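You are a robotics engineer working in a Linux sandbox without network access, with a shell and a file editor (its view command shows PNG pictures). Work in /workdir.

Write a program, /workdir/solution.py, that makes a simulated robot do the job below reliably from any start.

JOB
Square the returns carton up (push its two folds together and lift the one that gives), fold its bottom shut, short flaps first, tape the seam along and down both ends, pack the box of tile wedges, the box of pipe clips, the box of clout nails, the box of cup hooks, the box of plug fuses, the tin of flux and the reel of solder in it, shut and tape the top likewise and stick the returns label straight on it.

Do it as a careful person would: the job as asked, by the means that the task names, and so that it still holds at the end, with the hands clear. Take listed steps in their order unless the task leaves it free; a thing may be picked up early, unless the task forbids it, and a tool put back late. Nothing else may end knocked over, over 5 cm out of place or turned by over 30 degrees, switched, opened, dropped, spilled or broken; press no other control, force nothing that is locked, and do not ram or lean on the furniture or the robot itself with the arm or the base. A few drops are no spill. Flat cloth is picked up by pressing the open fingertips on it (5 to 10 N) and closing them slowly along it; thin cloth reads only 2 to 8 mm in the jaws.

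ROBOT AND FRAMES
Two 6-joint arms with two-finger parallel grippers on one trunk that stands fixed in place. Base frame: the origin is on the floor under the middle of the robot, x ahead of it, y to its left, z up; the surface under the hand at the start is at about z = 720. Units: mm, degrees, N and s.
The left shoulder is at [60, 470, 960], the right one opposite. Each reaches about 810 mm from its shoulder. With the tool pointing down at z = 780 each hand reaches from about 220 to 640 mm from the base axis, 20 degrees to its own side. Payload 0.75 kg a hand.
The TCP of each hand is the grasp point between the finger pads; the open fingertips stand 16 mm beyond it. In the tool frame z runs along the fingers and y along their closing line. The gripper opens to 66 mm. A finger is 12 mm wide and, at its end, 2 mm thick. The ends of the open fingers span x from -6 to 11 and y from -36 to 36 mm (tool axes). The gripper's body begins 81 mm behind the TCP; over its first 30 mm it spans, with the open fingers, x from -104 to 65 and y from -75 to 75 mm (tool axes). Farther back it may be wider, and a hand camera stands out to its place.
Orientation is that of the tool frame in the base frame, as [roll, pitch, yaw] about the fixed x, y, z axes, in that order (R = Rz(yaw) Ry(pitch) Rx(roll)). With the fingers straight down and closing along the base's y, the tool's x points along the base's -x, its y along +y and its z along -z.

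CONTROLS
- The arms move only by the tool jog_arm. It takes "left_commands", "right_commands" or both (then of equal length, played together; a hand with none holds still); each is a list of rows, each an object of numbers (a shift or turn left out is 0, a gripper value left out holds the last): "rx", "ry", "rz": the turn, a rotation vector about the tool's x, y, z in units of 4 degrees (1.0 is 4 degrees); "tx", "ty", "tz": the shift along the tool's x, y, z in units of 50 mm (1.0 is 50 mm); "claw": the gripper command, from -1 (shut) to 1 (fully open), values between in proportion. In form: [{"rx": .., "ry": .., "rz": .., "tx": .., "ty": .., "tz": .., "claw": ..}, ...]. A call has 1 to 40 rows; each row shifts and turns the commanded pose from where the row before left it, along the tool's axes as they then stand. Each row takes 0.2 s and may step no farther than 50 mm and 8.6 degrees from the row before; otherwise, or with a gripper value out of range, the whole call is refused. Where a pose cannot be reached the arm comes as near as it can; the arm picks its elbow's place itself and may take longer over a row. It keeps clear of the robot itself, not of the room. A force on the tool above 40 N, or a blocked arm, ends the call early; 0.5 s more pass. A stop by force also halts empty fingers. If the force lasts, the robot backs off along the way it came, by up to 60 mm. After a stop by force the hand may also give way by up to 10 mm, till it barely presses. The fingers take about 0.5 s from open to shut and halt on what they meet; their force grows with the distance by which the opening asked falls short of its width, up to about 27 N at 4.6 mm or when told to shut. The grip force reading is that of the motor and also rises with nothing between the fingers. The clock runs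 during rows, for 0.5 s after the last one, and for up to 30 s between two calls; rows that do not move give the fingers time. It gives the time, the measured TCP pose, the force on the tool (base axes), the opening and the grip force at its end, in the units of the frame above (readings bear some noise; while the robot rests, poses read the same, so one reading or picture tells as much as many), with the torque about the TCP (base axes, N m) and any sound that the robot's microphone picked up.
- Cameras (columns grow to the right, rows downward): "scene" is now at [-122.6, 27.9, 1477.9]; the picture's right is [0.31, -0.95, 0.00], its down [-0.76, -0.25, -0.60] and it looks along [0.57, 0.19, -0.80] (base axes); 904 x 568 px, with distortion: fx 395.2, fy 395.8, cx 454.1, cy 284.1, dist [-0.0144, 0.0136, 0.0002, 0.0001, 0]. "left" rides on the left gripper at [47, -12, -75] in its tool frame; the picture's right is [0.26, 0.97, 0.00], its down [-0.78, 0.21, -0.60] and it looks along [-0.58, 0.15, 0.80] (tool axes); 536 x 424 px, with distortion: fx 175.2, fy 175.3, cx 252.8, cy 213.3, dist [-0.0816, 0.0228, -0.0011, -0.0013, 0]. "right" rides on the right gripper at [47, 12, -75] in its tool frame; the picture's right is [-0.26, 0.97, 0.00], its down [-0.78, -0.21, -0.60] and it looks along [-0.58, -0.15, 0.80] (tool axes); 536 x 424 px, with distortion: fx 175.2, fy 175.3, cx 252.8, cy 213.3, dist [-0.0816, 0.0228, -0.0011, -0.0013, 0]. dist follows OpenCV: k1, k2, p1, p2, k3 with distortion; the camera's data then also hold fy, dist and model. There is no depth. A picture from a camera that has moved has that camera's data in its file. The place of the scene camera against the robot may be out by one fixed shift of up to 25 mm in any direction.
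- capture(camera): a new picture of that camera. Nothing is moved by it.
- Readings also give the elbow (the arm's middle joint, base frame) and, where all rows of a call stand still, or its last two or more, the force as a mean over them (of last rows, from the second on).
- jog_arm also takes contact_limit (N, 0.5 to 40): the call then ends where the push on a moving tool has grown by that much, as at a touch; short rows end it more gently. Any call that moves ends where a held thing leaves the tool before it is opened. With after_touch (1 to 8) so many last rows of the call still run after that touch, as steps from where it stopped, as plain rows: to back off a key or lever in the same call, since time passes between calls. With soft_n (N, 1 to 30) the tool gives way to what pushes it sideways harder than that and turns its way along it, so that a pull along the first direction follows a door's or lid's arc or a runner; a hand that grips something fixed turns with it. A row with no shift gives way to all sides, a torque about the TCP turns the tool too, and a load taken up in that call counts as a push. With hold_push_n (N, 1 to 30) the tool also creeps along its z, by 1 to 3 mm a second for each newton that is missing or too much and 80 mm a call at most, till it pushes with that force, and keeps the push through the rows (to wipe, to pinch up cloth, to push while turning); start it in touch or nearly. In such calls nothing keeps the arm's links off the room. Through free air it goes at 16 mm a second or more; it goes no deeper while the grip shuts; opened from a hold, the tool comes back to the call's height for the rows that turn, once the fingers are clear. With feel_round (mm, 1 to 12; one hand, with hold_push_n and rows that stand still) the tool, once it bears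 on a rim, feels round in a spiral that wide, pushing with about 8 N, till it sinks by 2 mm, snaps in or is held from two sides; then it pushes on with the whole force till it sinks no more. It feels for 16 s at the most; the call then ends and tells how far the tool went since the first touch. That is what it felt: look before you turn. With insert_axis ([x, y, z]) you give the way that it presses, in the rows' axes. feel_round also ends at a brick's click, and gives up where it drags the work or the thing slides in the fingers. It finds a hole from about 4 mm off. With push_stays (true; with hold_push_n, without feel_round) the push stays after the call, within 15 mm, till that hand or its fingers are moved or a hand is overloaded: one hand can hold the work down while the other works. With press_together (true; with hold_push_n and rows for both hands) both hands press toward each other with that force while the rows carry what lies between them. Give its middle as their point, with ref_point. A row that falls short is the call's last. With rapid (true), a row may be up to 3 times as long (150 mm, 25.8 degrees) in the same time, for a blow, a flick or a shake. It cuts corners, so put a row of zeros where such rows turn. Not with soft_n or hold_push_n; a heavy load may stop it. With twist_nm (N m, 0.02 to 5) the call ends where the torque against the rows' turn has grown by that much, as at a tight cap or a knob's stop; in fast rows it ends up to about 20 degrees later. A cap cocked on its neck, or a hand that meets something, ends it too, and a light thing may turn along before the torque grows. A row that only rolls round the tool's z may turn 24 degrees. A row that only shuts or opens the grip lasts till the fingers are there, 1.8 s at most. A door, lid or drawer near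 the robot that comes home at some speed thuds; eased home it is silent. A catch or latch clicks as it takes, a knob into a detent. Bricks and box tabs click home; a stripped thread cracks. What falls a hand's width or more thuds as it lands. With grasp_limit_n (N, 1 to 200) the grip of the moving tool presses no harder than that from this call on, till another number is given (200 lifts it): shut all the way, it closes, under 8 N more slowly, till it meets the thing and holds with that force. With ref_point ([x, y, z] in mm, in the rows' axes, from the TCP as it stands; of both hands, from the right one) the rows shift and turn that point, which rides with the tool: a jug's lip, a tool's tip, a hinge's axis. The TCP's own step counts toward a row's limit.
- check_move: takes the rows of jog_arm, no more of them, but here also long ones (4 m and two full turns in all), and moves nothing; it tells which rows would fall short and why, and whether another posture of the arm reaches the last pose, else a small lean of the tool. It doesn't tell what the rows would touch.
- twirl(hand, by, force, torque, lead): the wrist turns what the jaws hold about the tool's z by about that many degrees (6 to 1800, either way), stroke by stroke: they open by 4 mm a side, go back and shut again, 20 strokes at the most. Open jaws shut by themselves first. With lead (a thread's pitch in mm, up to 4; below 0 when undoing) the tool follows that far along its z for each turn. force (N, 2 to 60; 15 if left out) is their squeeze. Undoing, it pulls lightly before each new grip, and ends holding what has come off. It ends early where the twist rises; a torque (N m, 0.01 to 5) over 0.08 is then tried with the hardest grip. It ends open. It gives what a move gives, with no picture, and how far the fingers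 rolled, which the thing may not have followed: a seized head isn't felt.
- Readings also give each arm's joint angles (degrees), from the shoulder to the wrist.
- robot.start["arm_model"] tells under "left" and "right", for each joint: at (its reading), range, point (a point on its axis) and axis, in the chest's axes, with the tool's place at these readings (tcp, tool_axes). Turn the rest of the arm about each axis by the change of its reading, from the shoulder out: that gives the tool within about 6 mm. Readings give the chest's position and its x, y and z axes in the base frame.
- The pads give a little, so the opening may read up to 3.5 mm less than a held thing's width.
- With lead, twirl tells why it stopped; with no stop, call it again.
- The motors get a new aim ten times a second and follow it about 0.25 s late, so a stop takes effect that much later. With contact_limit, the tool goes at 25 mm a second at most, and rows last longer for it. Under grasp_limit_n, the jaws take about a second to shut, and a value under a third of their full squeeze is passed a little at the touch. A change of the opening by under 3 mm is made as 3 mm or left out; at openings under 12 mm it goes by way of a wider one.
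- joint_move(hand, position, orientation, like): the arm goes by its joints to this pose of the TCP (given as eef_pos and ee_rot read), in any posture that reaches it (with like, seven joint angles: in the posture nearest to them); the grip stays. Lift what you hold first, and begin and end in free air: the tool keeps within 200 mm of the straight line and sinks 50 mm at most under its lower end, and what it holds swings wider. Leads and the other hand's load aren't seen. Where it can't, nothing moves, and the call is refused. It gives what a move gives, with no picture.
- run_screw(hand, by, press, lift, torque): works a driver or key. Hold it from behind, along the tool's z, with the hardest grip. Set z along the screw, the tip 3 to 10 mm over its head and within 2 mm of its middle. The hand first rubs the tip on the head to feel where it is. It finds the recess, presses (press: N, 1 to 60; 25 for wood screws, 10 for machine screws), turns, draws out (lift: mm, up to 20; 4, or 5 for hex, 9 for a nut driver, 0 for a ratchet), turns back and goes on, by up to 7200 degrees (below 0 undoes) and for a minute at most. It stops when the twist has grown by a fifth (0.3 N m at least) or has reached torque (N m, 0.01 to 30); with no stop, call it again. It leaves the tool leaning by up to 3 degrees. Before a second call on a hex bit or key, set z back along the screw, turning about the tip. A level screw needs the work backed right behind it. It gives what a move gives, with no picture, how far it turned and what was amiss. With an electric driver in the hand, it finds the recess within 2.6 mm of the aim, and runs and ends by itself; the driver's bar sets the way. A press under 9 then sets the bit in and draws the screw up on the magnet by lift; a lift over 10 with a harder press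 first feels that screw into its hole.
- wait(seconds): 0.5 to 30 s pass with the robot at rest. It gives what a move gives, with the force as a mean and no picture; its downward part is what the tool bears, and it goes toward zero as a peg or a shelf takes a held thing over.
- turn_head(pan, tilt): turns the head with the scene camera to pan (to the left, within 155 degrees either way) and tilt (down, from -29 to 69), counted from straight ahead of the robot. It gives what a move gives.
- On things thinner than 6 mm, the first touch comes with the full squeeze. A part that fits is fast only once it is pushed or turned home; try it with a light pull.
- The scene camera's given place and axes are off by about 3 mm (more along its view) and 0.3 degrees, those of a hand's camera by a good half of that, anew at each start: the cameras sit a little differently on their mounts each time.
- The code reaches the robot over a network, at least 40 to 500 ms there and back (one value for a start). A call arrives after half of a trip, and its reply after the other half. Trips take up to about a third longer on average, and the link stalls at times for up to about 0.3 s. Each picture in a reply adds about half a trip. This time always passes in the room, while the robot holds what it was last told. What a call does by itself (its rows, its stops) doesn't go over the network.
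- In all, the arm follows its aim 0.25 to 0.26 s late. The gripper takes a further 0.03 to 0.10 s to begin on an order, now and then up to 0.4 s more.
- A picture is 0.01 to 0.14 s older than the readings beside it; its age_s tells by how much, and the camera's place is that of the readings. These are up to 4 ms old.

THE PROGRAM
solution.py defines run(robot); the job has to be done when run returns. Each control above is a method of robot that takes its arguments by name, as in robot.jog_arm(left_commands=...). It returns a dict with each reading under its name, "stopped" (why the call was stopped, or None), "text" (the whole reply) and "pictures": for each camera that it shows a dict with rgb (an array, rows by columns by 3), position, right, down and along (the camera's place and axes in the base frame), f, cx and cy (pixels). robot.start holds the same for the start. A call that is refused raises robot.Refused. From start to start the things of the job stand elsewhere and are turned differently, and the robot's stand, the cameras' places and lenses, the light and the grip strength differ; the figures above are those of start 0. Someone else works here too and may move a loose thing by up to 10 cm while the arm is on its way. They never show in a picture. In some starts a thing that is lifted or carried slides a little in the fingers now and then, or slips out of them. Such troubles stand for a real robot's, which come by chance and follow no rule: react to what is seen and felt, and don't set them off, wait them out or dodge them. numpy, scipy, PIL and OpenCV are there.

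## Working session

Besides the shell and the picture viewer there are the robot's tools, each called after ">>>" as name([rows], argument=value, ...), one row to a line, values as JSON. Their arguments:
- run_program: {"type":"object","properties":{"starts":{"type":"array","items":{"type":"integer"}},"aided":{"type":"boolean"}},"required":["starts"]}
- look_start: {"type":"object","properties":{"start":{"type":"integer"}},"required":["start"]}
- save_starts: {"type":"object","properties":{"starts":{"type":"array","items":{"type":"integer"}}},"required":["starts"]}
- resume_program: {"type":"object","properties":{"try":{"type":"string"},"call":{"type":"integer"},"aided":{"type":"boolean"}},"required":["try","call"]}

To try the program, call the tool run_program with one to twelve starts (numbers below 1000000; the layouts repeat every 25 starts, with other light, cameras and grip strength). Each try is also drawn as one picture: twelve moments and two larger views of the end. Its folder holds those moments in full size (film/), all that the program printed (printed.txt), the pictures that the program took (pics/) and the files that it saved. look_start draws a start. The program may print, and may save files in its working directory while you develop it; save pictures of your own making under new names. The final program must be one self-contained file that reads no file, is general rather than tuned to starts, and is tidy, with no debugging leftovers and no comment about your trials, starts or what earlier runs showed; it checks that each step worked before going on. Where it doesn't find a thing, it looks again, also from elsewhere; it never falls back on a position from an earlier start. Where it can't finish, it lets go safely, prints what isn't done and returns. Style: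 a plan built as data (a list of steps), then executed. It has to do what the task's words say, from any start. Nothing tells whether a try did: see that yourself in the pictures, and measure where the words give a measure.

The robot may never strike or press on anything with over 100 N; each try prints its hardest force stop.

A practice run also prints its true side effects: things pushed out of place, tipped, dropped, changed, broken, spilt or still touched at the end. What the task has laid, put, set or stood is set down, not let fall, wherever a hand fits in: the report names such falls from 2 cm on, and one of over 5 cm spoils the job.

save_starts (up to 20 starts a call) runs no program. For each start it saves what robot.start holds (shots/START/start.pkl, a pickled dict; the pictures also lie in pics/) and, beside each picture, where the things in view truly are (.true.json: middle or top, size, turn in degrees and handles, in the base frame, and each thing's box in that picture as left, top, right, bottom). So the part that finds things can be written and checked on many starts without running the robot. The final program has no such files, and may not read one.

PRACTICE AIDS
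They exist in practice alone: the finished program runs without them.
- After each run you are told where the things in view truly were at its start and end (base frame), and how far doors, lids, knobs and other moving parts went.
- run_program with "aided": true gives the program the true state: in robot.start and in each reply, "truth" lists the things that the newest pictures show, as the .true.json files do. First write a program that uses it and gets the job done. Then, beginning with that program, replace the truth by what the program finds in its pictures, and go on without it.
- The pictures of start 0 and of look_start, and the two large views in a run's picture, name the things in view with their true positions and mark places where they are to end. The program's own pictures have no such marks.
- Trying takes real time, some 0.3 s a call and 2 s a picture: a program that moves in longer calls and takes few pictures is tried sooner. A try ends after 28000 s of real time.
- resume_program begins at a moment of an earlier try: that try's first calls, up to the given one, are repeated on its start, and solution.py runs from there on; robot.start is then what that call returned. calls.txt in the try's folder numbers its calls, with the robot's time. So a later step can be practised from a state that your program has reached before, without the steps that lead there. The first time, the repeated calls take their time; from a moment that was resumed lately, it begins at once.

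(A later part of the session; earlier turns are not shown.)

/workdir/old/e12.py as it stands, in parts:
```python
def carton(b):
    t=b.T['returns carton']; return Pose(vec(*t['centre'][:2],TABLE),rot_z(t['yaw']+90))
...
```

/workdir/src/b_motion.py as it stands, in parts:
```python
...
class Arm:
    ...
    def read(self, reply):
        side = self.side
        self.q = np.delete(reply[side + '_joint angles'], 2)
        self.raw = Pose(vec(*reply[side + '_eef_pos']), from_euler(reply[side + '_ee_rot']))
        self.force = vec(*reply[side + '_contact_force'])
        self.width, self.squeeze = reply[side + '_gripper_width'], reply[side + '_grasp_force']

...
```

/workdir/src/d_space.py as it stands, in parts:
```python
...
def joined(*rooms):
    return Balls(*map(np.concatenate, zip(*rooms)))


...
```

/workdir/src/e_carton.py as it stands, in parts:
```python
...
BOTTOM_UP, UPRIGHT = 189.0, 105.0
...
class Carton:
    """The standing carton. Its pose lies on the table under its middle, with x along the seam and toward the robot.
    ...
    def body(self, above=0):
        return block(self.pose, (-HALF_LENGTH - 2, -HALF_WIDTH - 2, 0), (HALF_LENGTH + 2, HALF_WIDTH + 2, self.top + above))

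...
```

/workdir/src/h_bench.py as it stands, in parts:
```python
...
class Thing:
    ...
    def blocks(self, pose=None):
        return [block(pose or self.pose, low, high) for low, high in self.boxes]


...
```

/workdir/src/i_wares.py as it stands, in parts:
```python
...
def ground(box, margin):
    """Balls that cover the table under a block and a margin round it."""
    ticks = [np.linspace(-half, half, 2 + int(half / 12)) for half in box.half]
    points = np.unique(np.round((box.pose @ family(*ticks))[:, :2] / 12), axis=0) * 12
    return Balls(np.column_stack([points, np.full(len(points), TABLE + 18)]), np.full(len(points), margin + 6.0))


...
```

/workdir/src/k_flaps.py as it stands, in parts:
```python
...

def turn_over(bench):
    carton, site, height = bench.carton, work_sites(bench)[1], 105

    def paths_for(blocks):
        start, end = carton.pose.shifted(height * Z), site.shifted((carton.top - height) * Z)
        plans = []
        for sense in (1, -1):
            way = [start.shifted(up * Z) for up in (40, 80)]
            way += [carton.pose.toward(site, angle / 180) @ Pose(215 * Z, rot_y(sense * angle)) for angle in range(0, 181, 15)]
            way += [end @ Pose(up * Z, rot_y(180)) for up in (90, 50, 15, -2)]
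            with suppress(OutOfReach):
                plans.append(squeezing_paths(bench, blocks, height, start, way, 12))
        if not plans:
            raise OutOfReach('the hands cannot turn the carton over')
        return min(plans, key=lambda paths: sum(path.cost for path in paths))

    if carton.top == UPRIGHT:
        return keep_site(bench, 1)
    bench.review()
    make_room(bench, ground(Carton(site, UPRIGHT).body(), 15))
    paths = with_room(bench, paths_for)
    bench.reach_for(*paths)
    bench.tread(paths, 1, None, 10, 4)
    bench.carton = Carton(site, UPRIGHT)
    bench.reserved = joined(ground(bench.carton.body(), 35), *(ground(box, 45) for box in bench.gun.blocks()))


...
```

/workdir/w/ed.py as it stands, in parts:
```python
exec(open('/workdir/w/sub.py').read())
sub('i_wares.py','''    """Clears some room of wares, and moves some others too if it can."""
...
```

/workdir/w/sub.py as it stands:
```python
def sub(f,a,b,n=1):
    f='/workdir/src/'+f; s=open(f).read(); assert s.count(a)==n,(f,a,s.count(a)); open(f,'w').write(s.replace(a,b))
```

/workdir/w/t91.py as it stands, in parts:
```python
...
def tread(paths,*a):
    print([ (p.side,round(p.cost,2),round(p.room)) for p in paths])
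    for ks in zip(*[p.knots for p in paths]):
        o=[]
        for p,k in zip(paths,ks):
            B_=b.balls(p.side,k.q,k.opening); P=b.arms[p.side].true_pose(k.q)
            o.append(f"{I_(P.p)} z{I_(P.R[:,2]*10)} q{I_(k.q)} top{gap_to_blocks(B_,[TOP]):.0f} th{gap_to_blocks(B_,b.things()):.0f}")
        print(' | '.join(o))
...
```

```bash
cd /workdir; python3 - <<'E'
exec(open('/workdir/w/sub.py').read())
sub('k_flaps.py','''    bench.tread(paths, 1, None, 10, 4)
    bench.carton = Carton(site, UPRIGHT)
    bench.reserved = joined(ground(bench.carton.body(), 35), *(ground(box, 45) for box in bench.gun.blocks()))
''','''    bench.tread(paths, 1, -6, 10, 4)
    bench.carton = Carton(site, UPRIGHT)
    bench.reserved = joined(ground(bench.carton.body(), 35), *(ground(box, 45) for box in bench.gun.blocks()))
    with suppress(Trouble):
        bench.tread(paths, -6, -1, 8, 4)
    bench.left.trail, bench.right.trail = [], []
    bench.tread(paths, -1, None, 10, 4)
''')
sub('k_flaps.py','''def turn_over(bench):
''','''def turn_over(bench):
    """Turns the carton upright between both hands. Even if they are stopped while setting it down, they leave sideways."""
''')
E
w/b.sh 20 0; cat w/b.sh
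```

```text
#!/bin/bash
# b.sh LAST ONCE [RUNDIR STEP] : build a dev solution.py (stop after step LAST; ONCE=max tries or 0; resume at STEP)
cd /workdir
python3 - "$@" <<'Q'
import sys,pickle,base64,glob,os
a=b=''
if len(sys.argv)>3:
    d=sorted(glob.glob(f'runs/{sys.argv[3]}*'))[-1]; n,a,b=pickle.load(open(f'{d}/state{int(sys.argv[4]):02d}.pk','rb')); a,b=(base64.b64encode(x).decode() for x in(a,b)); print('resume',d[5:],'call',n)
src=''.join(open(f).read() for f in sorted(glob.glob('src/[a-z]_*.py')))+f'\nLAST,ONCE={sys.argv[1]},{sys.argv[2]}\nRESUME={a!r}\nRESUME0={b!r}\n'+open('src/dev.py').read()+(open(os.environ['EXP']).read() if os.environ.get('EXP') else '')
compile(src,'solution.py','exec'); open('solution.py','w').write(src)
Q
python3 - <<'Q'
import os,pickle,runpy
os.chdir('/workdir/w/dry'); G=runpy.run_path('/workdir/solution.py')
class R: start=pickle.load(open('/workdir/shots/7/start.pkl','rb'))
G['Dev'](R)
Q
```

```bash
cd /workdir; cat src/a_geom.py src/c_sight.py
```

```text
import copy
import itertools
import math
import re
from collections import namedtuple
from contextlib import suppress
from functools import cached_property, partial

import cv2
import numpy as np
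from scipy import ndimage, optimize, sparse
from scipy.spatial import distance

# ---------------------------------------------------------------- geometry

X, Y, Z = np.eye(3)
TABLE = 720.0


class Trouble(Exception):
    """A step did not work out."""


class OutOfReach(Trouble):
    """An arm cannot follow a path."""


def vec(*a):
    return np.array(a, float)


def norm(v):
    return float(np.linalg.norm(v))


def unit(v):
    return np.asarray(v, float) / np.linalg.norm(v)


def cos_sin(deg):
    return math.cos(math.radians(deg)), math.sin(math.radians(deg))


def wrap(deg, period=360):
    return (deg + period / 2) % period - period / 2


def rot_x(deg):
    c, s = cos_sin(deg)
    return np.array([[1, 0, 0], [0, c, -s], [0, s, c]])


def rot_y(deg):
    c, s = cos_sin(deg)
    return np.array([[c, 0, s], [0, 1, 0], [-s, 0, c]])


def rot_z(deg):
    c, s = cos_sin(deg)
    return np.array([[c, -s, 0], [s, c, 0], [0, 0, 1]])


def from_rotvec(deg):
    return cv2.Rodrigues(np.radians(np.asarray(deg, float)))[0]


def to_rotvec(R):
    v = vec(R[2, 1] - R[1, 2], R[0, 2] - R[2, 0], R[1, 0] - R[0, 1]) / 2
    s, c = norm(v), (np.trace(R) - 1) / 2
    if s < 1e-4:
        return np.degrees(v if c > 0 else cv2.Rodrigues(R)[0].ravel())
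    return v * math.degrees(math.atan2(s, c)) / s


def from_euler(e):
    return rot_z(e[2]) @ rot_y(e[1]) @ rot_x(e[0])


def to_euler(R):
    yaw = math.degrees(math.atan2(R[1, 0], R[0, 0]))
    B = rot_z(-yaw) @ R
    return [math.degrees(math.atan2(-B[1, 2], B[1, 1])), math.degrees(math.atan2(-B[2, 0], B[0, 0])), yaw]


def heading(v):
    return math.degrees(math.atan2(v[1], v[0]))


def frame(z, x=None, y=None):
    """Axes with the given z, and x or y as near to the given direction as can be."""
    z = unit(z)
    if y is None:
        y = np.cross(z, x)
    x = unit(np.cross(y, z))
    return np.column_stack([x, np.cross(z, x), z])


class Pose(namedtuple('Pose', 'p R')):
    """A place and its axes, or a stack of them. pose @ pose chains them, pose @ points maps points."""

    def __matmul__(self, other):
        if isinstance(other, Pose):
            return Pose(self.p + (self.R @ other.p[..., None])[..., 0], self.R @ other.R)
        return self.p + (self.R @ np.asarray(other, float)[..., None])[..., 0]

    def inverse(self):
        return Pose(-self.R.T @ self.p, self.R.T)

    def local(self, points):
        return (np.asarray(points, float) - self.p) @ self.R

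    def shifted(self, d):
        return Pose(self.p + d, self.R)

    def ahead(self, mm):
        return Pose(self.p + mm * self.R[..., 2], self.R)

    def toward(self, other, f):
        return Pose(self.p + f * (other.p - self.p), self.R @ from_rotvec(f * to_rotvec(self.R.T @ other.R)))

    def angle_to(self, other):
        return norm(to_rotvec(self.R.T @ other.R))


def stack(poses):
    return Pose(np.array([pose.p for pose in poses]), np.array([pose.R for pose in poses]))


def turned(R):
    return Pose(np.zeros(R.shape[:-1]), R)


def slid(x, y, yaw):
    return Pose(vec(x, y, 0), rot_z(yaw))


def on_table(x, y, yaw):
    return Pose(vec(x, y, TABLE), rot_z(yaw))


def yaw_of(pose):
    return heading(pose.R[:, 0])


def family(*ranges):
    """Every way of taking one value from each range, as rows."""
    return np.array(list(itertools.product(*ranges)), float)


WORLD = turned(np.eye(3))
DOWN = frame(-Z, y=Y)
TIP = 16.0


def tips_at(point, R):
    """The tool pose that puts the middle of the fingertips at a point."""
    return Pose(np.asarray(point, float) - TIP * R[..., 2], R)


# ---------------------------------------------------------------- kinematics

SIDES = ('left', 'right')
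SIGN = {'left': 1, 'right': -1}
SHOULDER = {side: vec(60, 470 * SIGN[side], 960) for side in SIDES}
UPPER, UPPER_BEND, FORE, HAND = math.hypot(300, 60), math.degrees(math.atan2(60, 300)), 300.0, 199.7
LIMITS = np.array([[-175, 175], [-104, 70], [2, 178], [-175, 175], [-105, 126], [-175, 175]], float)
Links = namedtuple('Links', 'tool elbow wrist axes')


def links(side, q):
    s = -SIGN[side]
    waist = rot_z(s * q[0])
    elbow = SHOULDER[side] + waist @ rot_y(q[1] + UPPER_BEND)[:, 2] * UPPER
    fore = waist @ rot_y(q[1] + q[2])
    wrist = elbow + fore[:, 2] * FORE
    rolled = fore @ rot_z(s * q[3])
    R = rolled @ rot_y(q[4]) @ rot_z(s * q[5])
    axes = np.array([s * Z, waist[:, 1], waist[:, 1], s * fore[:, 2], rolled[:, 1], s * R[:, 2]])
    return Links(Pose(wrist + R[:, 2] * HAND, R), elbow, wrist, axes)


def jacobian(side, q):
    """Shift (mm) and turn (rad) of the tool per radian of each joint."""
    k = links(side, q)
    origins = np.array([SHOULDER[side], SHOULDER[side], k.elbow, k.wrist, k.wrist, k.wrist])
    return np.vstack([np.cross(k.axes, k.tool.p - origins).T, k.axes.T])


def postures(side, pose):
    """Joint angles for a pose, or a stack, with the elbow up: one set for each way of bending the wrist; NaN if none."""
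    s = -SIGN[side]
    x, y, z = (pose.p - pose.R[..., 2] * HAND - SHOULDER[side]).T
    d = np.sqrt(x * x + y * y + z * z)
    d = np.where((d > 60) & (d < UPPER + FORE - 0.5), d, np.nan)
    yaw, lean = np.arctan2(y, x), np.arctan2(np.hypot(x, y), z)
    shoulder = lean - np.arccos((UPPER ** 2 + d * d - FORE ** 2) / (2 * UPPER * d)) - math.radians(UPPER_BEND)
    pitch = lean + np.arccos((FORE ** 2 + d * d - UPPER ** 2) / (2 * FORE * d))
    cy, sy, cp, sp = np.cos(yaw), np.sin(yaw), np.cos(pitch), np.sin(pitch)
    fore = np.array([[cy * cp, -sy, cy * sp], [sy * cp, cy, sy * sp], [-sp, 0 * sp, cp]]).T
    W = fore @ pose.R
    bend = np.arccos(np.clip(W[..., 2, 2], -1, 1))
    return np.degrees([np.array([s * yaw, shoulder, pitch - shoulder, s * np.arctan2(f * W[..., 1, 2], f * W[..., 0, 2]),
                                 f * bend, s * np.arctan2(f * W[..., 2, 1], -f * W[..., 2, 0])]).T for f in (1, -1)])


def margin(q):
    """Degrees to the nearest joint limit."""
    return np.nan_to_num(np.minimum(q - LIMITS[:, 0], LIMITS[:, 1] - q).min(-1), nan=-1)


# ---------------------------------------------------------------- pictures

class View:
    """A picture with its camera. The pose follows the rig's present calibration."""

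    def __init__(self, rig, camera, picture):
        self.rig, self.camera, self.rgb = rig, camera, np.asarray(picture['rgb'])
        self.matrix = np.array([[picture['f'], 0, picture['cx']], [0, picture.get('fy', picture['f']), picture['cy']],
                                [0, 0, 1]])
        self.dist = np.array(picture.get('dist', np.zeros(5)), float)
        self.joints = {side: arm.q for side, arm in rig.arms.items()}
        self.hands = {side: (arm.width, arm.load) for side, arm in rig.arms.items()}
        self.screens = ()
        self.given = Pose(vec(*picture['position']), frame(picture['along'], x=picture['right']))
        if camera in SIDES:
            self.given = rig.arms[camera].raw.inverse() @ self.given
        self.place()

    def place(self):
        if self.camera in SIDES:
            arm = self.rig.arms[self.camera]
            self.pose = arm.true_pose(self.joints[self.camera]) @ self.given @ nudge(arm.mount)
        else:
            self.pose = (self.given @ nudge(self.rig.head_mount)).shifted(self.rig.head_shift)
        return self.pose

    @property
    def white(self):
        return self.rig.whites[self.camera]

    @property
    def arms(self):
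        return {side: arm_balls(side, self.rig.arms[side].true_pose(q), q, *self.hands[side]) for side, q in self.joints.items()}

    @cached_property
    def free(self):
        return unhidden(self)

    def behind(self, *blocks):
        """The same picture without what some blocks hide."""
        view = copy.copy(self)
        view.free, view.screens = self.free, blocks
        return view

    def project(self, points):
        """Pixels of points; far outside the picture for those that the lens does not take in."""
        local = self.pose.local(points)
        depth = np.maximum(local[..., 2], 1e-3)
        x, y = local[..., 0] / depth, local[..., 1] / depth
        k1, k2, p1, p2, k3 = self.dist
        r = np.minimum(x * x + y * y, 30)
        g = 1 + r * (k1 + r * (k2 + r * k3))
        u = self.matrix[0, 0] * (x * g + 2 * p1 * x * y + p2 * (r + 2 * x * x)) + self.matrix[0, 2]
        v = self.matrix[1, 1] * (y * g + p1 * (r + 2 * y * y) + 2 * p2 * x * y) + self.matrix[1, 2]
        return np.where((r < 6)[..., None], np.stack([u, v], -1), -999.0)

    def rays(self, pixels):
        flat = np.asarray(pixels, float).reshape(-1, 1, 2)
        n = cv2.undistortPointsIter(flat, self.matrix, self.dist, None, None, (3, 30, 1e-6)).reshape(-1, 2)
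        d = np.column_stack([n, np.ones(len(n))]) @ self.pose.R.T
        return (d / np.linalg.norm(d, axis=1)[:, None]).reshape(np.shape(pixels)[:-1] + (3,))

    def on_level(self, pixels, z):
        d = self.rays(pixels)
        return self.pose.p + d * ((z - self.pose.p[2]) / d[..., 2])[..., None]


def nudge(six):
    return Pose(six[:3], from_rotvec(six[3:]))


def sample(image, pixels, how=cv2.INTER_LINEAR):
    """Values of an image at pixels of any layout; 0 outside it."""
    shape = pixels.shape[:-1]
    flat = pixels.reshape(-1, 2).astype(np.float32)
    count = len(flat)
    flat = np.pad(flat, ((0, -count % 1024), (0, 0))).reshape(-1, 1024, 2)
    values = cv2.remap(image, flat[..., 0], flat[..., 1], how)
    return values.reshape(-1, *image.shape[2:])[:count].reshape(shape + image.shape[2:])


def grid(origin, across, down):
    """Points of a plane as a picture: across and down are the offsets of its columns and rows."""
    return origin + across[None] + down[:, None]


# ---------------------------------------------------------------- self-calibration

def upright_features(view, usable):
    """SIFT features of the picture redrawn on level and upright planes: world directions and descriptors."""
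    grey = (255 * (cv2.cvtColor(view.rgb, cv2.COLOR_RGB2GRAY) / 255) ** 0.7).astype(np.uint8)
    span = np.linspace(-1.15, 1.15, 560)[:, None]
    planes = [grid(vec(0, y, 745), np.arange(0, -450, -0.9)[:, None] * Y, np.arange(820, 150, -0.9)[:, None] * X)
              for y in (560, 145, -270)] + [grid(vec(780, 0, 860), -span * 400 * Y, -span * 400 * Z)]
    planes += [grid(view.pose.p + 1000 * d, span * 1000 * np.cross(d, Z), -span * 1000 * Z) for d in (X, Y, -Y, -X)]
    sift, found = cv2.SIFT_create(contrastThreshold=0.012), {}
    for i, plane in enumerate(planes):
        pixels = view.project(plane)
        mask = cv2.erode(sample(usable, pixels, cv2.INTER_NEAREST), np.ones((7, 7), np.uint8))
        if mask.mean() < 0.03:
            continue
        x, y, w, h = cv2.boundingRect(mask)
        box = np.s_[y:y + h, x:x + w]
        image = sample(grey, pixels[box], cv2.INTER_CUBIC)
        keys = {k.pt: k for k in sift.detect(image, mask[box]) if 2.5 < k.size < 30}
        keys = sorted(keys.values(), key=lambda k: -k.response)[:300 if i < 3 else 700]
        if len(keys) < 5:
            continue
        for key in keys:
            key.angle = 0
        keys, marks = sift.compute(image, keys)
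        at = np.array([k.pt for k in keys])
        toward = plane[y, x] + at[:, :1] * (plane[0, 1] - plane[0, 0]) + at[:, 1:] * (plane[1, 0] - plane[0, 0])
        toward = view.pose.local(toward)
        found[i] = toward / np.linalg.norm(toward, axis=1)[:, None], np.sqrt(marks / marks.sum(1)[:, None])
    return found


def match_features(first, second):
    """Pairs of directions, each in its camera's axes, that show the same spot."""
    pairs = [np.zeros((0, 2, 3))]
    for plane in first.keys() & second.keys():
        (a, marks_a), (b, marks_b) = first[plane], second[plane]
        apart = np.sqrt(np.maximum(2 - 2 * marks_a @ marks_b.T, 0))
        best, nearest = apart.argmin(1), np.partition(apart, 1, axis=1)
        good = (nearest[:, 0] < np.minimum(0.8 * nearest[:, 1], 0.45)) & (apart.argmin(0)[best] == np.arange(len(a)))
        pairs.append(np.stack([a[good], b[best[good]]], 1))
    return np.concatenate(pairs)


def free_of_fingers(views):
    """Where a hand camera's pictures are not always dark."""
    light = np.percentile([v.rgb.max(2) for v in views], 85, axis=0)
    return 1 - cv2.dilate((light < 0.72 * np.percentile(light, 60)).astype(np.uint8), np.ones((9, 9), np.uint8))


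def find_matches(views):
    usable = {side: free_of_fingers([v for v in views if v.camera == side]) for side in SIDES}
    features = [upright_features(v, usable.get(v.camera, np.ones(v.rgb.shape[:2], np.uint8))) for v in views]
    pairs = [(i, j, match_features(features[i], features[j])) for i, j in itertools.combinations(range(len(views)), 2)
             if views[i].camera in SIDES or views[j].camera in SIDES]
    return [pair for pair in pairs if len(pair[2]) >= 8]


ARM_DOUBT = [1, 0.5, 0.5, 3, 3, 3] + [1.5] * 3 + [1.2] * 3 + [0.15] * 3
HEAD_DOUBT = [15] * 3 + [2.5] * 3 + [0.25] * 3


def calibrate(rig, views, matches):
    """Finds the joints' zero errors and the cameras' places that make all matched rays meet.

    Returns the number of matches that fit."""
    doubt = vec(*ARM_DOUBT, *ARM_DOUBT, *HEAD_DOUBT)
    first, second = (np.concatenate([[m[k]] * len(m[2]) for m in matches]) for k in (0, 1))
    pairs = np.concatenate([m[2] for m in matches])
    columns = np.hstack([first[:, None] * 6 + np.arange(6), second[:, None] * 6 + np.arange(6)]).ravel()

    def poses(x):
        for arm, part in zip(rig.arms.values(), (x[:15], x[15:30])):
            arm.zero, arm.base, arm.mount = part[:6], part[6:9], part[9:]
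        rig.head_shift, rig.head_mount = x[30:33], x[33:]
        return [view.place() for view in views]

    x = np.zeros(len(doubt))
    for scale in np.radians([4, 3, 2, 1.5, 1, 0.7, 0.5, 0.4, 0.3, 0.25, 0.2, 0.2, 0.15, 0.15, 0.15, 0.15]):
        now = poses(x)
        slopes = np.array([np.concatenate([[*(b.p - a.p), *np.radians(to_rotvec(b.R @ a.R.T))]
                                           for a, b in zip(now, poses(x + 0.05 * e))]) for e in np.eye(len(x))]).T / 0.05
        places, axes = np.array([p.p for p in now]), np.array([p.R for p in now])
        a, b = np.einsum('nij,nj->ni', axes[first], pairs[:, 0]), np.einsum('nij,nj->ni', axes[second], pairs[:, 1])
        line = places[second] - places[first]
        la, lb, ab = np.cross(line, a), np.cross(line, b), np.cross(a, b)
        size = np.sqrt((la ** 2).sum(1) + (lb ** 2).sum(1))[:, None]
        error = (ab * line).sum(1) / size[:, 0]
        by_line = (ab - (np.cross(a, la) + np.cross(b, lb)) * error[:, None] / size) / size
        rows = np.hstack([-by_line, -np.cross(a, lb) / size, by_line, np.cross(b, la) / size])
        rows = sparse.csr_matrix((rows.ravel(), columns, np.arange(0, rows.size + 1, 12)),
                                 shape=(len(error), 6 * len(views))) @ slopes
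        weight = 0.3 / (scale * (1 + (error / scale) ** 2)) ** 2
        x = x - np.linalg.solve(rows.T @ (rows * weight[:, None]) + np.diag(doubt ** -2),
                                rows.T @ (weight * error) + x / doubt ** 2)
    poses(x)
    return int((np.abs(error) < math.radians(0.3)).sum())


def triangulated(views, matches):
    """The places of the matched spots that two cameras see from well apart."""
    spots = []
    for i, j, pairs in matches:
        first, second = views[i].pose, views[j].pose
        a, b, line = pairs[:, 0] @ first.R.T, pairs[:, 1] @ second.R.T, second.p - first.p
        normal = np.cross(a, b)
        sine = np.linalg.norm(normal, axis=1) + 1e-9
        depth = (np.cross(line, b) * normal).sum(1) / sine ** 2
        spots.append((first.p + depth[:, None] * a)[(sine > 0.15) & (np.abs(normal @ line) < 2.5 * sine) & (depth > 50)])
    return np.concatenate(spots)
```

```bash
cd /workdir; cat src/[a-z]_*.py > /tmp/final.py; python3 - <<'E'
import ast,re,collections
src=open('/tmp/final.py').read(); T=ast.parse(src)
uses=collections.Counter()
for n in ast.walk(T):
    if isinstance(n,ast.Name) and isinstance(n.ctx,ast.Load): uses[n.id]+=1
    if isinstance(n,ast.Attribute) and isinstance(n.ctx,ast.Load): uses[n.attr]+=1
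for n in ast.walk(T):
    if isinstance(n,(ast.FunctionDef,ast.ClassDef)) and not uses[n.name] and not n.name.startswith('__'): print('unused def',n.name)
    if isinstance(n,ast.Attribute) and isinstance(n.ctx,ast.Store) and not uses[n.attr]: print('unused attr',n.attr,n.lineno)
    if isinstance(n,(ast.Import,ast.ImportFrom)):
        for a in n.names:
            if not uses[a.asname or a.name]: print('unused import',a.name)
for n in T.body:
    if isinstance(n,ast.Assign):
        for t in ast.walk(n):
            if isinstance(t,ast.Name) and isinstance(t.ctx,ast.Store) and not uses[t.id]: print('unused const',t.id)
for f in ast.walk(T):
    if isinstance(f,ast.FunctionDef):
        loads={n.id for n in ast.walk(f) if isinstance(n,ast.Name) and isinstance(n.ctx,ast.Load)}
        for n in ast.walk(f):
            if isinstance(n,ast.Name) and isinstance(n.ctx,ast.Store) and n.id not in loads and n.id!='_': print('unused local',f.name,n.id)
        for a in f.args.args:
            if a.arg not in loads and a.arg!='self': print('unused arg',f.name,a.arg)
L=src.split('\n'); print(len(L),'lines; >130:',sum(len(l)>130 for l in L),'>120:',sum(len(l)>120 for l in L), max(map(len,L)))
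for i,l in enumerate(L):
    if '#' in l and not l.startswith('# ----'): print(i+1,l.strip()[:150])
E
```

```text
unused local search score
unused local search score
2899 lines; >130: 9 >120: 81 135
213 # How far each joint rests from its aim: by its load, by friction and by friction under load; and the doubt in that.
1003 # A paint is a hue (log red and log blue over green), and ranges of its strength and of its log brightness,
1004 # all against the colour of the table.
1013 # A shade is the log brightness at which it begins, and how much farther it is beyond doubt.
1057 # The gun lies on its side; its axes start on the table under the handle, with x toward the nose.
1062 # The label's axes start under its middle, with x toward the feeder that it stands out from.
1577 RISE = Z + 0.35 * X  # up from the table, and clear of the robot's slab
2200 # A crease springs back by two fifths, so a short flap is tucked far in to stay out of the long flaps' way.
2479 # The knots of the tape's way at which the roller meets the far wall, holds the flaps and meets the near wall.
```

```bash
cd /workdir; for d in runs/10[67]_* runs/111_*; do echo "$(basename $d): $(grep -v '^done' $d/printed.txt | sed -E 's/\(the readings.*//; s/; the commanded.*//; s/stopped in row [0-9]+//' | cut -c1-110 | uniq -c | sed -E 's/^ +1 //; s/^ +//' | tr '\n' '|')"; done | cut -c1-520
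```

```text
106_start150: 
106_start151: clear the working room: the grip has missed the box of pipe clips|
106_start152: 2 find the things: the tin of flux is nowhere to be seen|clear the working room: the grip has missed the box of plug fuses|lay the flat carton where it can open: the flat carton does not lie where it can be opened|tape the bottom:  (right hand): the held thing left the tool|8 tape the bottom: the tape gun is nowhere to be seen|FAILED at 6|
106_start153: 
106_start154: 
106_start155: clear the working room: the grip has missed the box of plug fuses|3 pack the box of tile wedges: the box of tile wedges is nowhere to be seen|pack the box of tile wedges: the box of tile wedges is not where it was|4 pack the box of tile wedges: the box of tile wedges is nowhere to be seen|FAILED at 8|
106_start156: 
106_start157: 
106_start158: pack the box of cup hooks:  (left hand): the held thing left the tool|
106_start159: pack the box of tile wedges: the grip has missed the box of tile wedges|
106_start161: 8 pack the box of pipe clips: no hand can bring the box of pipe clips into the carton|FAILED at 9|
106_start174: 2 clear the working room: the grip has missed the box of pipe clips|2 clear the working room: the box of pipe clips is nowhere to be seen|clear the working room: the grip has missed the box of pipe clips|5 clear the working room: the box of pipe clips is nowhere to be seen|FAILED at 1|
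107_start152: tape the bottom:  (right hand): the held thing left the tool|pack the box of clout nails: the grip has missed the box of clout nails|pack the box of cup hooks:  (left hand): the held thing left the tool|tape the top: the tape has not come on to the top|
107_start155: 
107_start160: pack the reel of solder: the grip has missed the reel of solder|pack the reel of solder: an arm fell short at row 11 (row 11: the arm would meet the robot's body; short by 5.|6 pack the reel of solder: the reel of solder is nowhere to be seen|FAILED at 14|
107_start161: tape the top: the tape does not run down the near end|
107_start162: clear the working room: the box of pipe clips has not got to its place|clear the working room:  (left hand): the force on the tool passed its limit at 60 N |pack the box of cup hooks:  (left hand): the held thing left the tool|pack the box of plug fuses: the left hand cannot reach [656. 191. 747.]|
107_start163: 
107_start164: tape the bottom: an arm fell short at row 5 (row 5: joint 6 at its end (1 is at the shoulder); short by 8.0 mm|pack the reel of solder: the reel of solder is not where it was|
107_start166: clear the working room: the grip has missed the box of tile wedges|5 square the carton up: the right hand has lost the fold|FAILED at 3|
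107_start168: 
107_start170: 
107_start173: find the things: the box of pipe clips is nowhere to be seen|
107_start174: 2 tape the bottom: the tape does not run down the near end|tape the top: the tape does not run down the near end|
111_start176: pack the box of clout nails:  (right hand): the held thing left the tool|
111_start177: lay the flat carton where it can open: the flat carton does not lie where it can be opened|
111_start178: tape the bottom: the tape does not cover the seam|tape the bottom:  (right hand): the force on the tool passed its limit at 40 N |tape the top: the tape does not run down the near end|tape the top:  (right hand): the held thing left the tool|
111_start179: 
111_start180: 
111_start181: 
111_start182: clear the working room: the grip has missed the box of plug fuses|pack the box of pipe clips:  (left hand): the held thing left the tool|
111_start183: 
111_start184: 
111_start185: 10 clear the working room: the reel of solder is nowhere to be seen|FAILED at 1|
111_start191: clear the working room: the grip has missed the box of tile wedges|turn the carton over:  (right hand): the force on the tool passed its limit at 40 N |turn the carton over: the carton does not stand where it should|3 turn the carton over: the carton does not look as it should|FAILED at 7|
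111_start199: 10 clear the working room: the box of plug fuses is nowhere to be seen|FAILED at 1|
```

>>> run_program(starts=[185,199,191,215,217,219,221,222,218,220,223,213], aided=true)

```text
start 185: the program ran to its end; ended at 391 s after 185 calls; force stops 5, the hardest at 43 N; side effects: none; picture: runs/112_start185/film.png
truly, at the start (base frame, mm): returns carton middle [338.0, -8.0, 722.0], turned -86.0 degrees; box of tile wedges middle [307.0, 243.0, 738.0], turned -95.0 degrees; returns carton inside top [294.0, -11.0, 808.0], turned -86.0 degrees; box of pipe clips middle [432.0, 203.0, 737.0], turned 48.0 degrees; box of clout nails middle [536.0, 195.0, 736.0], turned -7.0 degrees; box of cup hooks middle [483.0, 312.0, 734.0], turned 109.0 degrees; box of plug fuses middle [530.0, 86.0, 731.0], turned -154.0 degrees; tin of flux middle [564.0, 305.0, 737.0], turned -2.0 degrees; reel of solder middle [528.0, -105.0, 734.0], turned -30.0 degrees; returns label middle [668.0, -308.0, 795.0], turned -93.0 degrees; returns carton back wall middle [349.0, -177.0, 732.0], turned to 178.0 degrees (shut 90.0, open 0.0); returns carton back bottom flap middle [256.0, -183.0, 732.0], turned to 0.0 degrees (shut 90.0, open 0.0); returns carton back top flap middle [443.0, -171.0, 732.0], turned to 0.0 degrees (shut 90.0, open 0.0); returns carton left wall middle [336.0, 27.0, 729.0], turned to 2.0 degrees (shut 90.0, open 0.0); returns carton front bottom flap middle [245.0, -14.0, 722.0], turned to 0.0 degrees (shut 90.0, open 0.0); returns carton front top flap middle [432.0, -2.0, 722.0], turned to 0.0 degrees (shut 90.0, open 0.0)
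truly, at the end (base frame, mm): returns carton middle [340.0, 10.0, 722.0], turned -86.0 degrees; box of tile wedges middle [307.0, 243.0, 738.0], turned -95.0 degrees; returns carton inside top [295.0, 8.0, 808.0], turned -86.0 degrees; box of pipe clips middle [378.0, 325.0, 737.0], turned -24.0 degrees; box of clout nails middle [536.0, 195.0, 736.0], turned -7.0 degrees; box of cup hooks middle [483.0, 312.0, 734.0], turned 109.0 degrees; box of plug fuses middle [530.0, 86.0, 731.0], turned -154.0 degrees; tin of flux middle [564.0, 305.0, 737.0], turned -2.0 degrees; reel of solder middle [547.0, -307.0, 734.0], turned -42.0 degrees; returns label middle [668.0, -308.0, 795.0], turned -93.0 degrees; red tape gun middle [432.0, -483.0, 749.0], turned 15.0 degrees; returns carton right bottom flap middle [263.0, -200.0, 725.0], turned to -0.0 degrees (shut 90.0, open 0.0); returns carton right wall middle [352.0, -195.0, 725.0], turned to 2.0 degrees (shut 90.0, open 0.0); returns carton back bottom flap middle [257.0, -165.0, 732.0], turned to 0.0 degrees (shut 90.0, open 0.0); returns carton back wall middle [350.0, -159.0, 732.0], turned to 178.0 degrees (shut 90.0, open 0.0)
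truly, parts that move: returns carton back wall turns from 90 (shut) to 0 (open) degrees: 178 at the start, 178 to 178 on the way, 178 at the end; returns carton back bottom flap turns from 90 (shut) to 0 (open) degrees: 0 at the start, 0 to 0 on the way, 0 at the end; returns carton back top flap turns from 90 (shut) to 0 (open) degrees: 0 at the start, 0 to 0 on the way, 0 at the end; returns carton left wall turns from 90 (shut) to 0 (open) degrees: 2 at the start, 2 to 2 on the way, 2 at the end; returns carton front bottom flap turns from 90 (shut) to 0 (open) degrees: 0 at the start, 0 to 0 on the way, 0 at the end; returns carton front top flap turns from 90 (shut) to 0 (open) degrees: 0 at the start, 0 to 0.1 on the way, 0.1 at the end; returns carton left bottom flap turns from 90 (shut) to 0 (open) degrees: 0 at the start, 0 to 0 on the way, 0 at the end; returns carton left top flap turns from 90 (shut) to 0 (open) degrees: 0 at the start, 0 to 0 on the way, 0 at the end
square the carton up: stopped in row 9 (left hand): the force on the tool passed its limit at 40 N (the readings are from after the stop); the commanded pose is now the measured one
square the carton up: stopped in row 9 (left hand): the force on the tool passed its limit at 43 N (the readings are from after the stop); the commanded pose is now the measured one
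square the carton up: stopped in row 9 (left hand): the force on the tool passed its limit at 43 N (the readings are from after the stop); the commanded pose is now the measured one
square the carton up: stopped in row 9 (left hand): the force on the tool passed its limit at 40 N (the readings are from after the stop); the commanded pose is now the measured one
square the carton up: stopped in row 10 (left hand): the force on the tool passed its limit at 40 N (the readings are from after the stop); the commanded pose is now the measured one
FAILED at 3

start 199: the program ran to its end; ended at 1666 s after 512 calls; force stops 0; side effects: none; picture: runs/112_start199/film.png
truly, at the start (base frame, mm): box of tile wedges middle [571.0, 1.0, 738.0], turned 155.0 degrees; returns carton inside top [327.0, -23.0, 808.0], turned -103.0 degrees; box of pipe clips middle [235.0, 214.0, 737.0], turned -99.0 degrees; box of clout nails middle [431.0, 156.0, 736.0], turned 48.0 degrees; box of cup hooks middle [240.0, 308.0, 734.0], turned -21.0 degrees; box of plug fuses middle [569.0, 111.0, 731.0], turned -104.0 degrees; tin of flux middle [587.0, 187.0, 737.0], turned 177.0 degrees; reel of solder middle [549.0, 264.0, 734.0], turned 111.0 degrees; returns label middle [548.0, -317.0, 795.0], turned -58.0 degrees; returns carton left bottom flap middle [290.0, 21.0, 729.0], turned to 0.0 degrees (shut 90.0, open 0.0); returns carton back bottom flap middle [242.0, -178.0, 732.0], turned to 0.0 degrees (shut 90.0, open 0.0); returns carton front bottom flap middle [279.0, -13.0, 722.0], turned to 0.0 degrees (shut 90.0, open 0.0); returns carton left wall middle [378.0, 1.0, 729.0], turned to 2.0 degrees (shut 90.0, open 0.0); returns carton back wall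 middle [334.0, -199.0, 732.0], turned to 178.0 degrees (shut 90.0, open 0.0); returns carton left top flap middle [466.0, -18.0, 729.0], turned to 0.0 degrees (shut 90.0, open 0.0); returns carton back top flap middle [425.0, -219.0, 732.0], turned to 0.0 degrees (shut 90.0, open 0.0)
truly, at the end (base frame, mm): returns carton middle [466.0, 17.0, 772.0], turned -28.0 degrees; reel of solder middle [443.0, -27.0, 772.0], turned 107.0 degrees; returns label middle [402.0, -96.0, 825.0], turned -118.0 degrees; red tape gun middle [356.0, -503.0, 749.0], turned 5.0 degrees; label feeder middle [570.0, -303.0, 757.0], turned -58.0 degrees; returns carton back wall middle [380.0, -134.0, 772.0], turned to 87.9 degrees (shut 90.0, open 0.0); returns carton back top flap middle [400.0, -96.0, 823.0], turned to 90.1 degrees (shut 90.0, open 0.0)
truly, parts that move: returns carton left bottom flap turns from 90 (shut) to 0 (open) degrees: 0 at the start, 0 to 150.9 on the way, 89.7 at the end; returns carton back bottom flap turns from 90 (shut) to 0 (open) degrees: 0 at the start, -8 to 90.3 on the way, 90 at the end; returns carton front bottom flap turns from 90 (shut) to 0 (open) degrees: 0 at the start, -1.5 to 90.3 on the way, 90 at the end; returns carton left wall turns from 90 (shut) to 0 (open) degrees: 2 at the start, 2 to 135 on the way, 92.1 at the end; returns carton back wall turns from 90 (shut) to 0 (open) degrees: 178 at the start, 45 to 178 on the way, 87.9 at the end; returns carton left top flap turns from 90 (shut) to 0 (open) degrees: 0 at the start, 0 to 144.3 on the way, 90 at the end; returns carton back top flap turns from 90 (shut) to 0 (open) degrees: 0 at the start, -0.7 to 90.4 on the way, 90.1 at the end; returns carton front top flap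 turns from 90 (shut) to 0 (open) degrees: 0 at the start, -0.1 to 90.8 on the way, 90.2 at the end
clear the working room: the grip has missed the box of clout nails
tape the bottom: the tape does not cover the seam
done

start 191: the program ran to its end; ended at 1375 s after 428 calls; force stops 1, the hardest at 40 N; side effects: none; picture: runs/112_start191/film.png
truly, at the start (base frame, mm): box of tile wedges middle [465.0, 189.0, 738.0], turned 95.0 degrees; returns carton inside top [440.0, -3.0, 808.0], turned -103.0 degrees; box of pipe clips middle [465.0, 291.0, 737.0], turned 89.0 degrees; box of clout nails middle [584.0, 360.0, 736.0], turned -86.0 degrees; box of cup hooks middle [390.0, 379.0, 734.0], turned -78.0 degrees; box of plug fuses middle [668.0, 128.0, 731.0], turned 16.0 degrees; tin of flux middle [565.0, 212.0, 737.0], turned 64.0 degrees; reel of solder middle [665.0, 318.0, 734.0], turned 141.0 degrees; returns label middle [688.0, -267.0, 795.0], turned -99.0 degrees; returns carton front bottom flap middle [392.0, 8.0, 722.0], turned to 0.0 degrees (shut 90.0, open 0.0); returns carton left bottom flap middle [403.0, 41.0, 729.0], turned to 0.0 degrees (shut 90.0, open 0.0); returns carton back bottom flap middle [355.0, -158.0, 732.0], turned to 0.0 degrees (shut 90.0, open 0.0); returns carton left wall middle [491.0, 22.0, 729.0], turned to 2.0 degrees (shut 90.0, open 0.0); returns carton back wall middle [447.0, -179.0, 732.0], turned to 178.0 degrees (shut 90.0, open 0.0); returns carton left top flap middle [579.0, 2.0, 729.0], turned to 0.0 degrees (shut 90.0, open 0.0); returns carton front top flap middle [575.0, -33.0, 722.0], turned to 0.0 degrees (shut 90.0, open 0.0)
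truly, at the end (base frame, mm): returns carton middle [452.0, 23.0, 772.0], turned -28.0 degrees; reel of solder middle [436.0, -20.0, 767.0], turned 125.0 degrees; returns label middle [390.0, -92.0, 825.0], turned -118.0 degrees; red tape gun middle [614.0, -433.0, 749.0], turned -3.0 degrees; returns carton back wall middle [375.0, -132.0, 772.0], turned to 91.5 degrees (shut 90.0, open 0.0)
truly, parts that move: returns carton front bottom flap turns from 90 (shut) to 0 (open) degrees: 0 at the start, -1.7 to 90.4 on the way, 90 at the end; returns carton left bottom flap turns from 90 (shut) to 0 (open) degrees: 0 at the start, 0 to 142 on the way, 89.7 at the end; returns carton back bottom flap turns from 90 (shut) to 0 (open) degrees: 0 at the start, -6.2 to 90.4 on the way, 90 at the end; returns carton left wall turns from 90 (shut) to 0 (open) degrees: 2 at the start, 2 to 135 on the way, 88.5 at the end; returns carton back wall turns from 90 (shut) to 0 (open) degrees: 178 at the start, 45 to 178 on the way, 91.5 at the end; returns carton left top flap turns from 90 (shut) to 0 (open) degrees: 0 at the start, 0 to 142.2 on the way, 90 at the end; returns carton front top flap turns from 90 (shut) to 0 (open) degrees: 0 at the start, -0.1 to 90.3 on the way, 90.2 at the end; returns carton back top flap turns from 90 (shut) to 0 (open) degrees: 0 at the start, 0 to 90.3 on the way, 90 at the end
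done

start 215: the program ran to its end; ended at 1344 s after 448 calls; force stops 0; side effects: none; picture: runs/112_start215/film.png
truly, at the start (base frame, mm): returns carton middle [419.0, -93.0, 722.0], turned -83.0 degrees; box of tile wedges middle [451.0, 180.0, 738.0], turned -92.0 degrees; returns carton inside top [375.0, -98.0, 808.0], turned -83.0 degrees; box of pipe clips middle [295.0, 149.0, 737.0], turned 84.0 degrees; box of clout nails middle [360.0, 250.0, 736.0], turned -52.0 degrees; box of cup hooks middle [540.0, 241.0, 734.0], turned -95.0 degrees; box of plug fuses middle [493.0, 84.0, 731.0], turned -50.0 degrees; tin of flux middle [600.0, 119.0, 737.0], turned 157.0 degrees; reel of solder middle [648.0, -125.0, 734.0], turned 95.0 degrees; returns label middle [666.0, -359.0, 795.0], turned -75.0 degrees; returns carton back bottom flap middle [346.0, -273.0, 732.0], turned to 0.0 degrees (shut 90.0, open 0.0); returns carton back wall middle [439.0, -262.0, 732.0], turned to 178.0 degrees (shut 90.0, open 0.0); returns carton front bottom flap middle [326.0, -104.0, 722.0], turned to 0.0 degrees (shut 90.0, open 0.0); returns carton left bottom flap middle [326.0, -69.0, 729.0], turned to 0.0 degrees (shut 90.0, open 0.0); returns carton left wall middle [415.0, -58.0, 729.0], turned to 2.0 degrees (shut 90.0, open 0.0); returns carton back top flap middle [532.0, -251.0, 732.0], turned to 0.0 degrees (shut 90.0, open 0.0)
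truly, at the end (base frame, mm): returns carton middle [454.0, 23.0, 772.0], turned -27.0 degrees; tin of flux middle [398.0, -101.0, 774.0], turned 154.0 degrees; returns label middle [396.0, -95.0, 825.0], turned -118.0 degrees; red tape gun middle [485.0, -547.0, 749.0], turned 3.0 degrees; returns carton back wall middle [379.0, -134.0, 772.0], turned to 92.2 degrees (shut 90.0, open 0.0); returns carton back top flap middle [399.0, -95.0, 823.0], turned to 90.1 degrees (shut 90.0, open 0.0)
truly, parts that move: returns carton back bottom flap turns from 90 (shut) to 0 (open) degrees: 0 at the start, -5.3 to 90.3 on the way, 90 at the end; returns carton back wall turns from 90 (shut) to 0 (open) degrees: 178 at the start, 45 to 178 on the way, 92.2 at the end; returns carton front bottom flap turns from 90 (shut) to 0 (open) degrees: 0 at the start, -1.5 to 90.3 on the way, 90 at the end; returns carton left bottom flap turns from 90 (shut) to 0 (open) degrees: 0 at the start, 0 to 146.4 on the way, 89.9 at the end; returns carton left wall turns from 90 (shut) to 0 (open) degrees: 2 at the start, 2 to 135 on the way, 87.8 at the end; returns carton back top flap turns from 90 (shut) to 0 (open) degrees: 0 at the start, -0.6 to 90.3 on the way, 90.1 at the end; returns carton left top flap turns from 90 (shut) to 0 (open) degrees: 0 at the start, 0 to 148.3 on the way, 90.4 at the end; returns carton front top flap turns from 90 (shut) to 0 (open) degrees: 0 at the start, 0 to 90.3 on the way, 90.2 at the end
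square the carton up: the folds have not given
done

start 217: the program ran to its end; ended at 1187 s after 396 calls; force stops 3, the hardest at 44 N; side effects: none; picture: runs/112_start217/film.png
truly, at the start (base frame, mm): returns carton middle [393.0, 6.0, 722.0], turned -85.0 degrees; box of tile wedges middle [541.0, 310.0, 738.0], turned 14.0 degrees; returns carton inside top [349.0, 2.0, 808.0], turned -85.0 degrees; box of pipe clips middle [304.0, 206.0, 737.0], turned 12.0 degrees; box of clout nails middle [447.0, 200.0, 736.0], turned -147.0 degrees; box of cup hooks middle [313.0, 322.0, 734.0], turned 59.0 degrees; box of plug fuses middle [615.0, 91.0, 731.0], turned -62.0 degrees; tin of flux middle [546.0, 208.0, 737.0], turned 135.0 degrees; reel of solder middle [663.0, 191.0, 734.0], turned -93.0 degrees; returns label middle [654.0, -297.0, 795.0], turned -85.0 degrees; returns carton back bottom flap middle [314.0, -172.0, 732.0], turned to 0.0 degrees (shut 90.0, open 0.0); returns carton back wall middle [407.0, -164.0, 732.0], turned to 178.0 degrees (shut 90.0, open 0.0); returns carton front bottom flap middle [300.0, -2.0, 722.0], turned to 0.0 degrees (shut 90.0, open 0.0); returns carton left bottom flap middle [300.0, 33.0, 729.0], turned to 0.0 degrees (shut 90.0, open 0.0); returns carton left wall middle [390.0, 41.0, 729.0], turned to 2.0 degrees (shut 90.0, open 0.0); returns carton back top flap middle [501.0, -156.0, 732.0], turned to 0.0 degrees (shut 90.0, open 0.0)
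truly, at the end (base frame, mm): returns carton middle [452.0, 1.0, 772.0], turned -57.0 degrees; box of pipe clips middle [454.0, -78.0, 744.0], turned -56.0 degrees; box of plug fuses middle [443.0, -77.0, 772.0], turned -60.0 degrees; reel of solder middle [411.0, -28.0, 767.0], turned -126.0 degrees; returns label middle [654.0, -297.0, 795.0], turned -85.0 degrees; red tape gun middle [555.0, -479.0, 749.0], turned 9.0 degrees; returns carton back top flap middle [310.0, -93.0, 866.0], turned to 4.8 degrees (shut 90.0, open 0.0); returns carton right top flap middle [423.0, -113.0, 826.0], turned to 81.2 degrees (shut 90.0, open 0.0); returns carton right wall middle [446.0, -149.0, 772.0], turned to 89.9 degrees (shut 90.0, open 0.0)
truly, parts that move: returns carton back bottom flap turns from 90 (shut) to 0 (open) degrees: 0 at the start, -6.5 to 90.3 on the way, 90 at the end; returns carton back wall turns from 90 (shut) to 0 (open) degrees: 178 at the start, 45 to 178 on the way, 89.9 at the end; returns carton front bottom flap turns from 90 (shut) to 0 (open) degrees: 0 at the start, -1.5 to 90.3 on the way, 90 at the end; returns carton left bottom flap turns from 90 (shut) to 0 (open) degrees: 0 at the start, 0 to 146 on the way, 89.7 at the end; returns carton left wall turns from 90 (shut) to 0 (open) degrees: 2 at the start, 2 to 135 on the way, 89.9 at the end; returns carton back top flap turns from 90 (shut) to 0 (open) degrees: 0 at the start, 0 to 4.9 on the way, 4.8 at the end; returns carton left top flap turns from 90 (shut) to 0 (open) degrees: 0 at the start, 0 to 141.8 on the way, 86.2 at the end; returns carton front top flap turns from 90 (shut) to 0 (open) degrees: 0 at the start, 0 to 51.4 on the way, 16.4 at the end
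square the carton up: stopped in row 9 (left hand): the force on the tool passed its limit at 40 N (the readings are from after the stop); the commanded pose is now the measured one
square the carton up: stopped in row 9 (left hand): the force on the tool passed its limit at 40 N (the readings are from after the stop); the commanded pose is now the measured one
fold the top shut: an arm fell short at row 23 (row 23: the arm would meet the other arm; short by 4.0 mm and 4.0 degrees)
fold the top shut: stopped in row 30 (right hand): the force on the tool passed its limit at 44 N (the readings are from after the stop); the commanded pose is now the measured one
fold the top shut: the carton does not look as it should
fold the top shut: the carton does not look as it should
fold the top shut: the carton does not look as it should
FAILED at 16

start 219: the program ran to its end; ended at 515 s after 232 calls; force stops 5, the hardest at 44 N; side effects: none; picture: runs/112_start219/film.png
truly, at the start (base frame, mm): returns carton middle [273.0, -42.0, 722.0], turned -73.0 degrees; box of tile wedges middle [490.0, 272.0, 738.0], turned 170.0 degrees; returns carton inside top [230.0, -54.0, 808.0], turned -73.0 degrees; box of pipe clips middle [220.0, 203.0, 737.0], turned -92.0 degrees; box of clout nails middle [401.0, 255.0, 736.0], turned -85.0 degrees; box of cup hooks middle [316.0, 245.0, 734.0], turned 49.0 degrees; box of plug fuses middle [342.0, 160.0, 731.0], turned 13.0 degrees; tin of flux middle [307.0, 339.0, 737.0], turned 105.0 degrees; reel of solder middle [560.0, 60.0, 734.0], turned -144.0 degrees; returns label middle [582.0, -363.0, 795.0], turned -87.0 degrees; returns carton back top flap middle [412.0, -177.0, 732.0], turned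 to 0.0 degrees (shut 90.0, open 0.0); returns carton back wall middle [322.0, -204.0, 732.0], turned to 178.0 degrees (shut 90.0, open 0.0); returns carton left top flap middle [349.0, 18.0, 729.0], turned to 0.0 degrees (shut 90.0, open 0.0); returns carton front top flap middle [363.0, -15.0, 722.0], turned to 0.0 degrees (shut 90.0, open 0.0); returns carton left wall middle [263.0, -8.0, 729.0], turned to 2.0 degrees (shut 90.0, open 0.0); returns carton back bottom flap middle [232.0, -231.0, 732.0], turned to 0.0 degrees (shut 90.0, open 0.0)
truly, at the end (base frame, mm): returns carton middle [338.0, 22.0, 722.0], turned -87.0 degrees; box of tile wedges middle [490.0, 272.0, 738.0], turned 170.0 degrees; returns carton inside top [293.0, 19.0, 808.0], turned -87.0 degrees; box of pipe clips middle [569.0, 327.0, 737.0], turned -74.0 degrees; box of clout nails middle [405.0, 327.0, 736.0], turned -22.0 degrees; box of cup hooks middle [370.0, 254.0, 734.0], turned -5.0 degrees; box of plug fuses middle [262.0, 269.0, 731.0], turned -74.0 degrees; tin of flux middle [307.0, 339.0, 737.0], turned 105.0 degrees; reel of solder middle [560.0, 60.0, 734.0], turned -144.0 degrees; returns label middle [582.0, -363.0, 795.0], turned -87.0 degrees; red tape gun middle [336.0, -390.0, 749.0], turned 15.0 degrees; label feeder middle [608.0, -362.0, 757.0], turned -87.0 degrees; returns carton right bottom flap middle [258.0, -188.0, 725.0], turned to 0.2 degrees (shut 90.0, open 0.0); returns carton right wall middle [348.0, -183.0, 725.0], turned to 2.0 degrees (shut 90.0, open 0.0)
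truly, parts that move: returns carton back top flap turns from 90 (shut) to 0 (open) degrees: 0 at the start, 0 to 0 on the way, 0 at the end; returns carton back wall turns from 90 (shut) to 0 (open) degrees: 178 at the start, 178 to 178 on the way, 178 at the end; returns carton left top flap turns from 90 (shut) to 0 (open) degrees: 0 at the start, 0 to 0 on the way, 0 at the end; returns carton front top flap turns from 90 (shut) to 0 (open) degrees: 0 at the start, 0 to 0.1 on the way, 0.1 at the end; returns carton left wall turns from 90 (shut) to 0 (open) degrees: 2 at the start, 2 to 2 on the way, 2 at the end; returns carton back bottom flap turns from 90 (shut) to 0 (open) degrees: 0 at the start, 0 to 0 on the way, 0 at the end; returns carton left bottom flap turns from 90 (shut) to 0 (open) degrees: 0 at the start, 0 to 0 on the way, 0 at the end; returns carton front bottom flap turns from 90 (shut) to 0 (open) degrees: 0 at the start, 0 to 0.2 on the way, 0.1 at the end
clear the working room: the grip has missed the box of plug fuses
square the carton up: stopped in row 10 (left hand): the force on the tool passed its limit at 42 N (the readings are from after the stop); the commanded pose is now the measured one
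square the carton up: stopped in row 8 (left hand): the force on the tool passed its limit at 43 N (the readings are from after the stop); the commanded pose is now the measured one
square the carton up: stopped in row 10 (left hand): the force on the tool passed its limit at 43 N (the readings are from after the stop); the commanded pose is now the measured one
square the carton up: stopped in row 9 (left hand): the force on the tool passed its limit at 41 N (the readings are from after the stop); the commanded pose is now the measured one
square the carton up: stopped in row 9 (left hand): the force on the tool passed its limit at 44 N (the readings are from after the stop); the commanded pose is now the measured one
FAILED at 3

start 221: the program ran to its end; ended at 1441 s after 437 calls; force stops 0; side effects: none; picture: runs/112_start221/film.png
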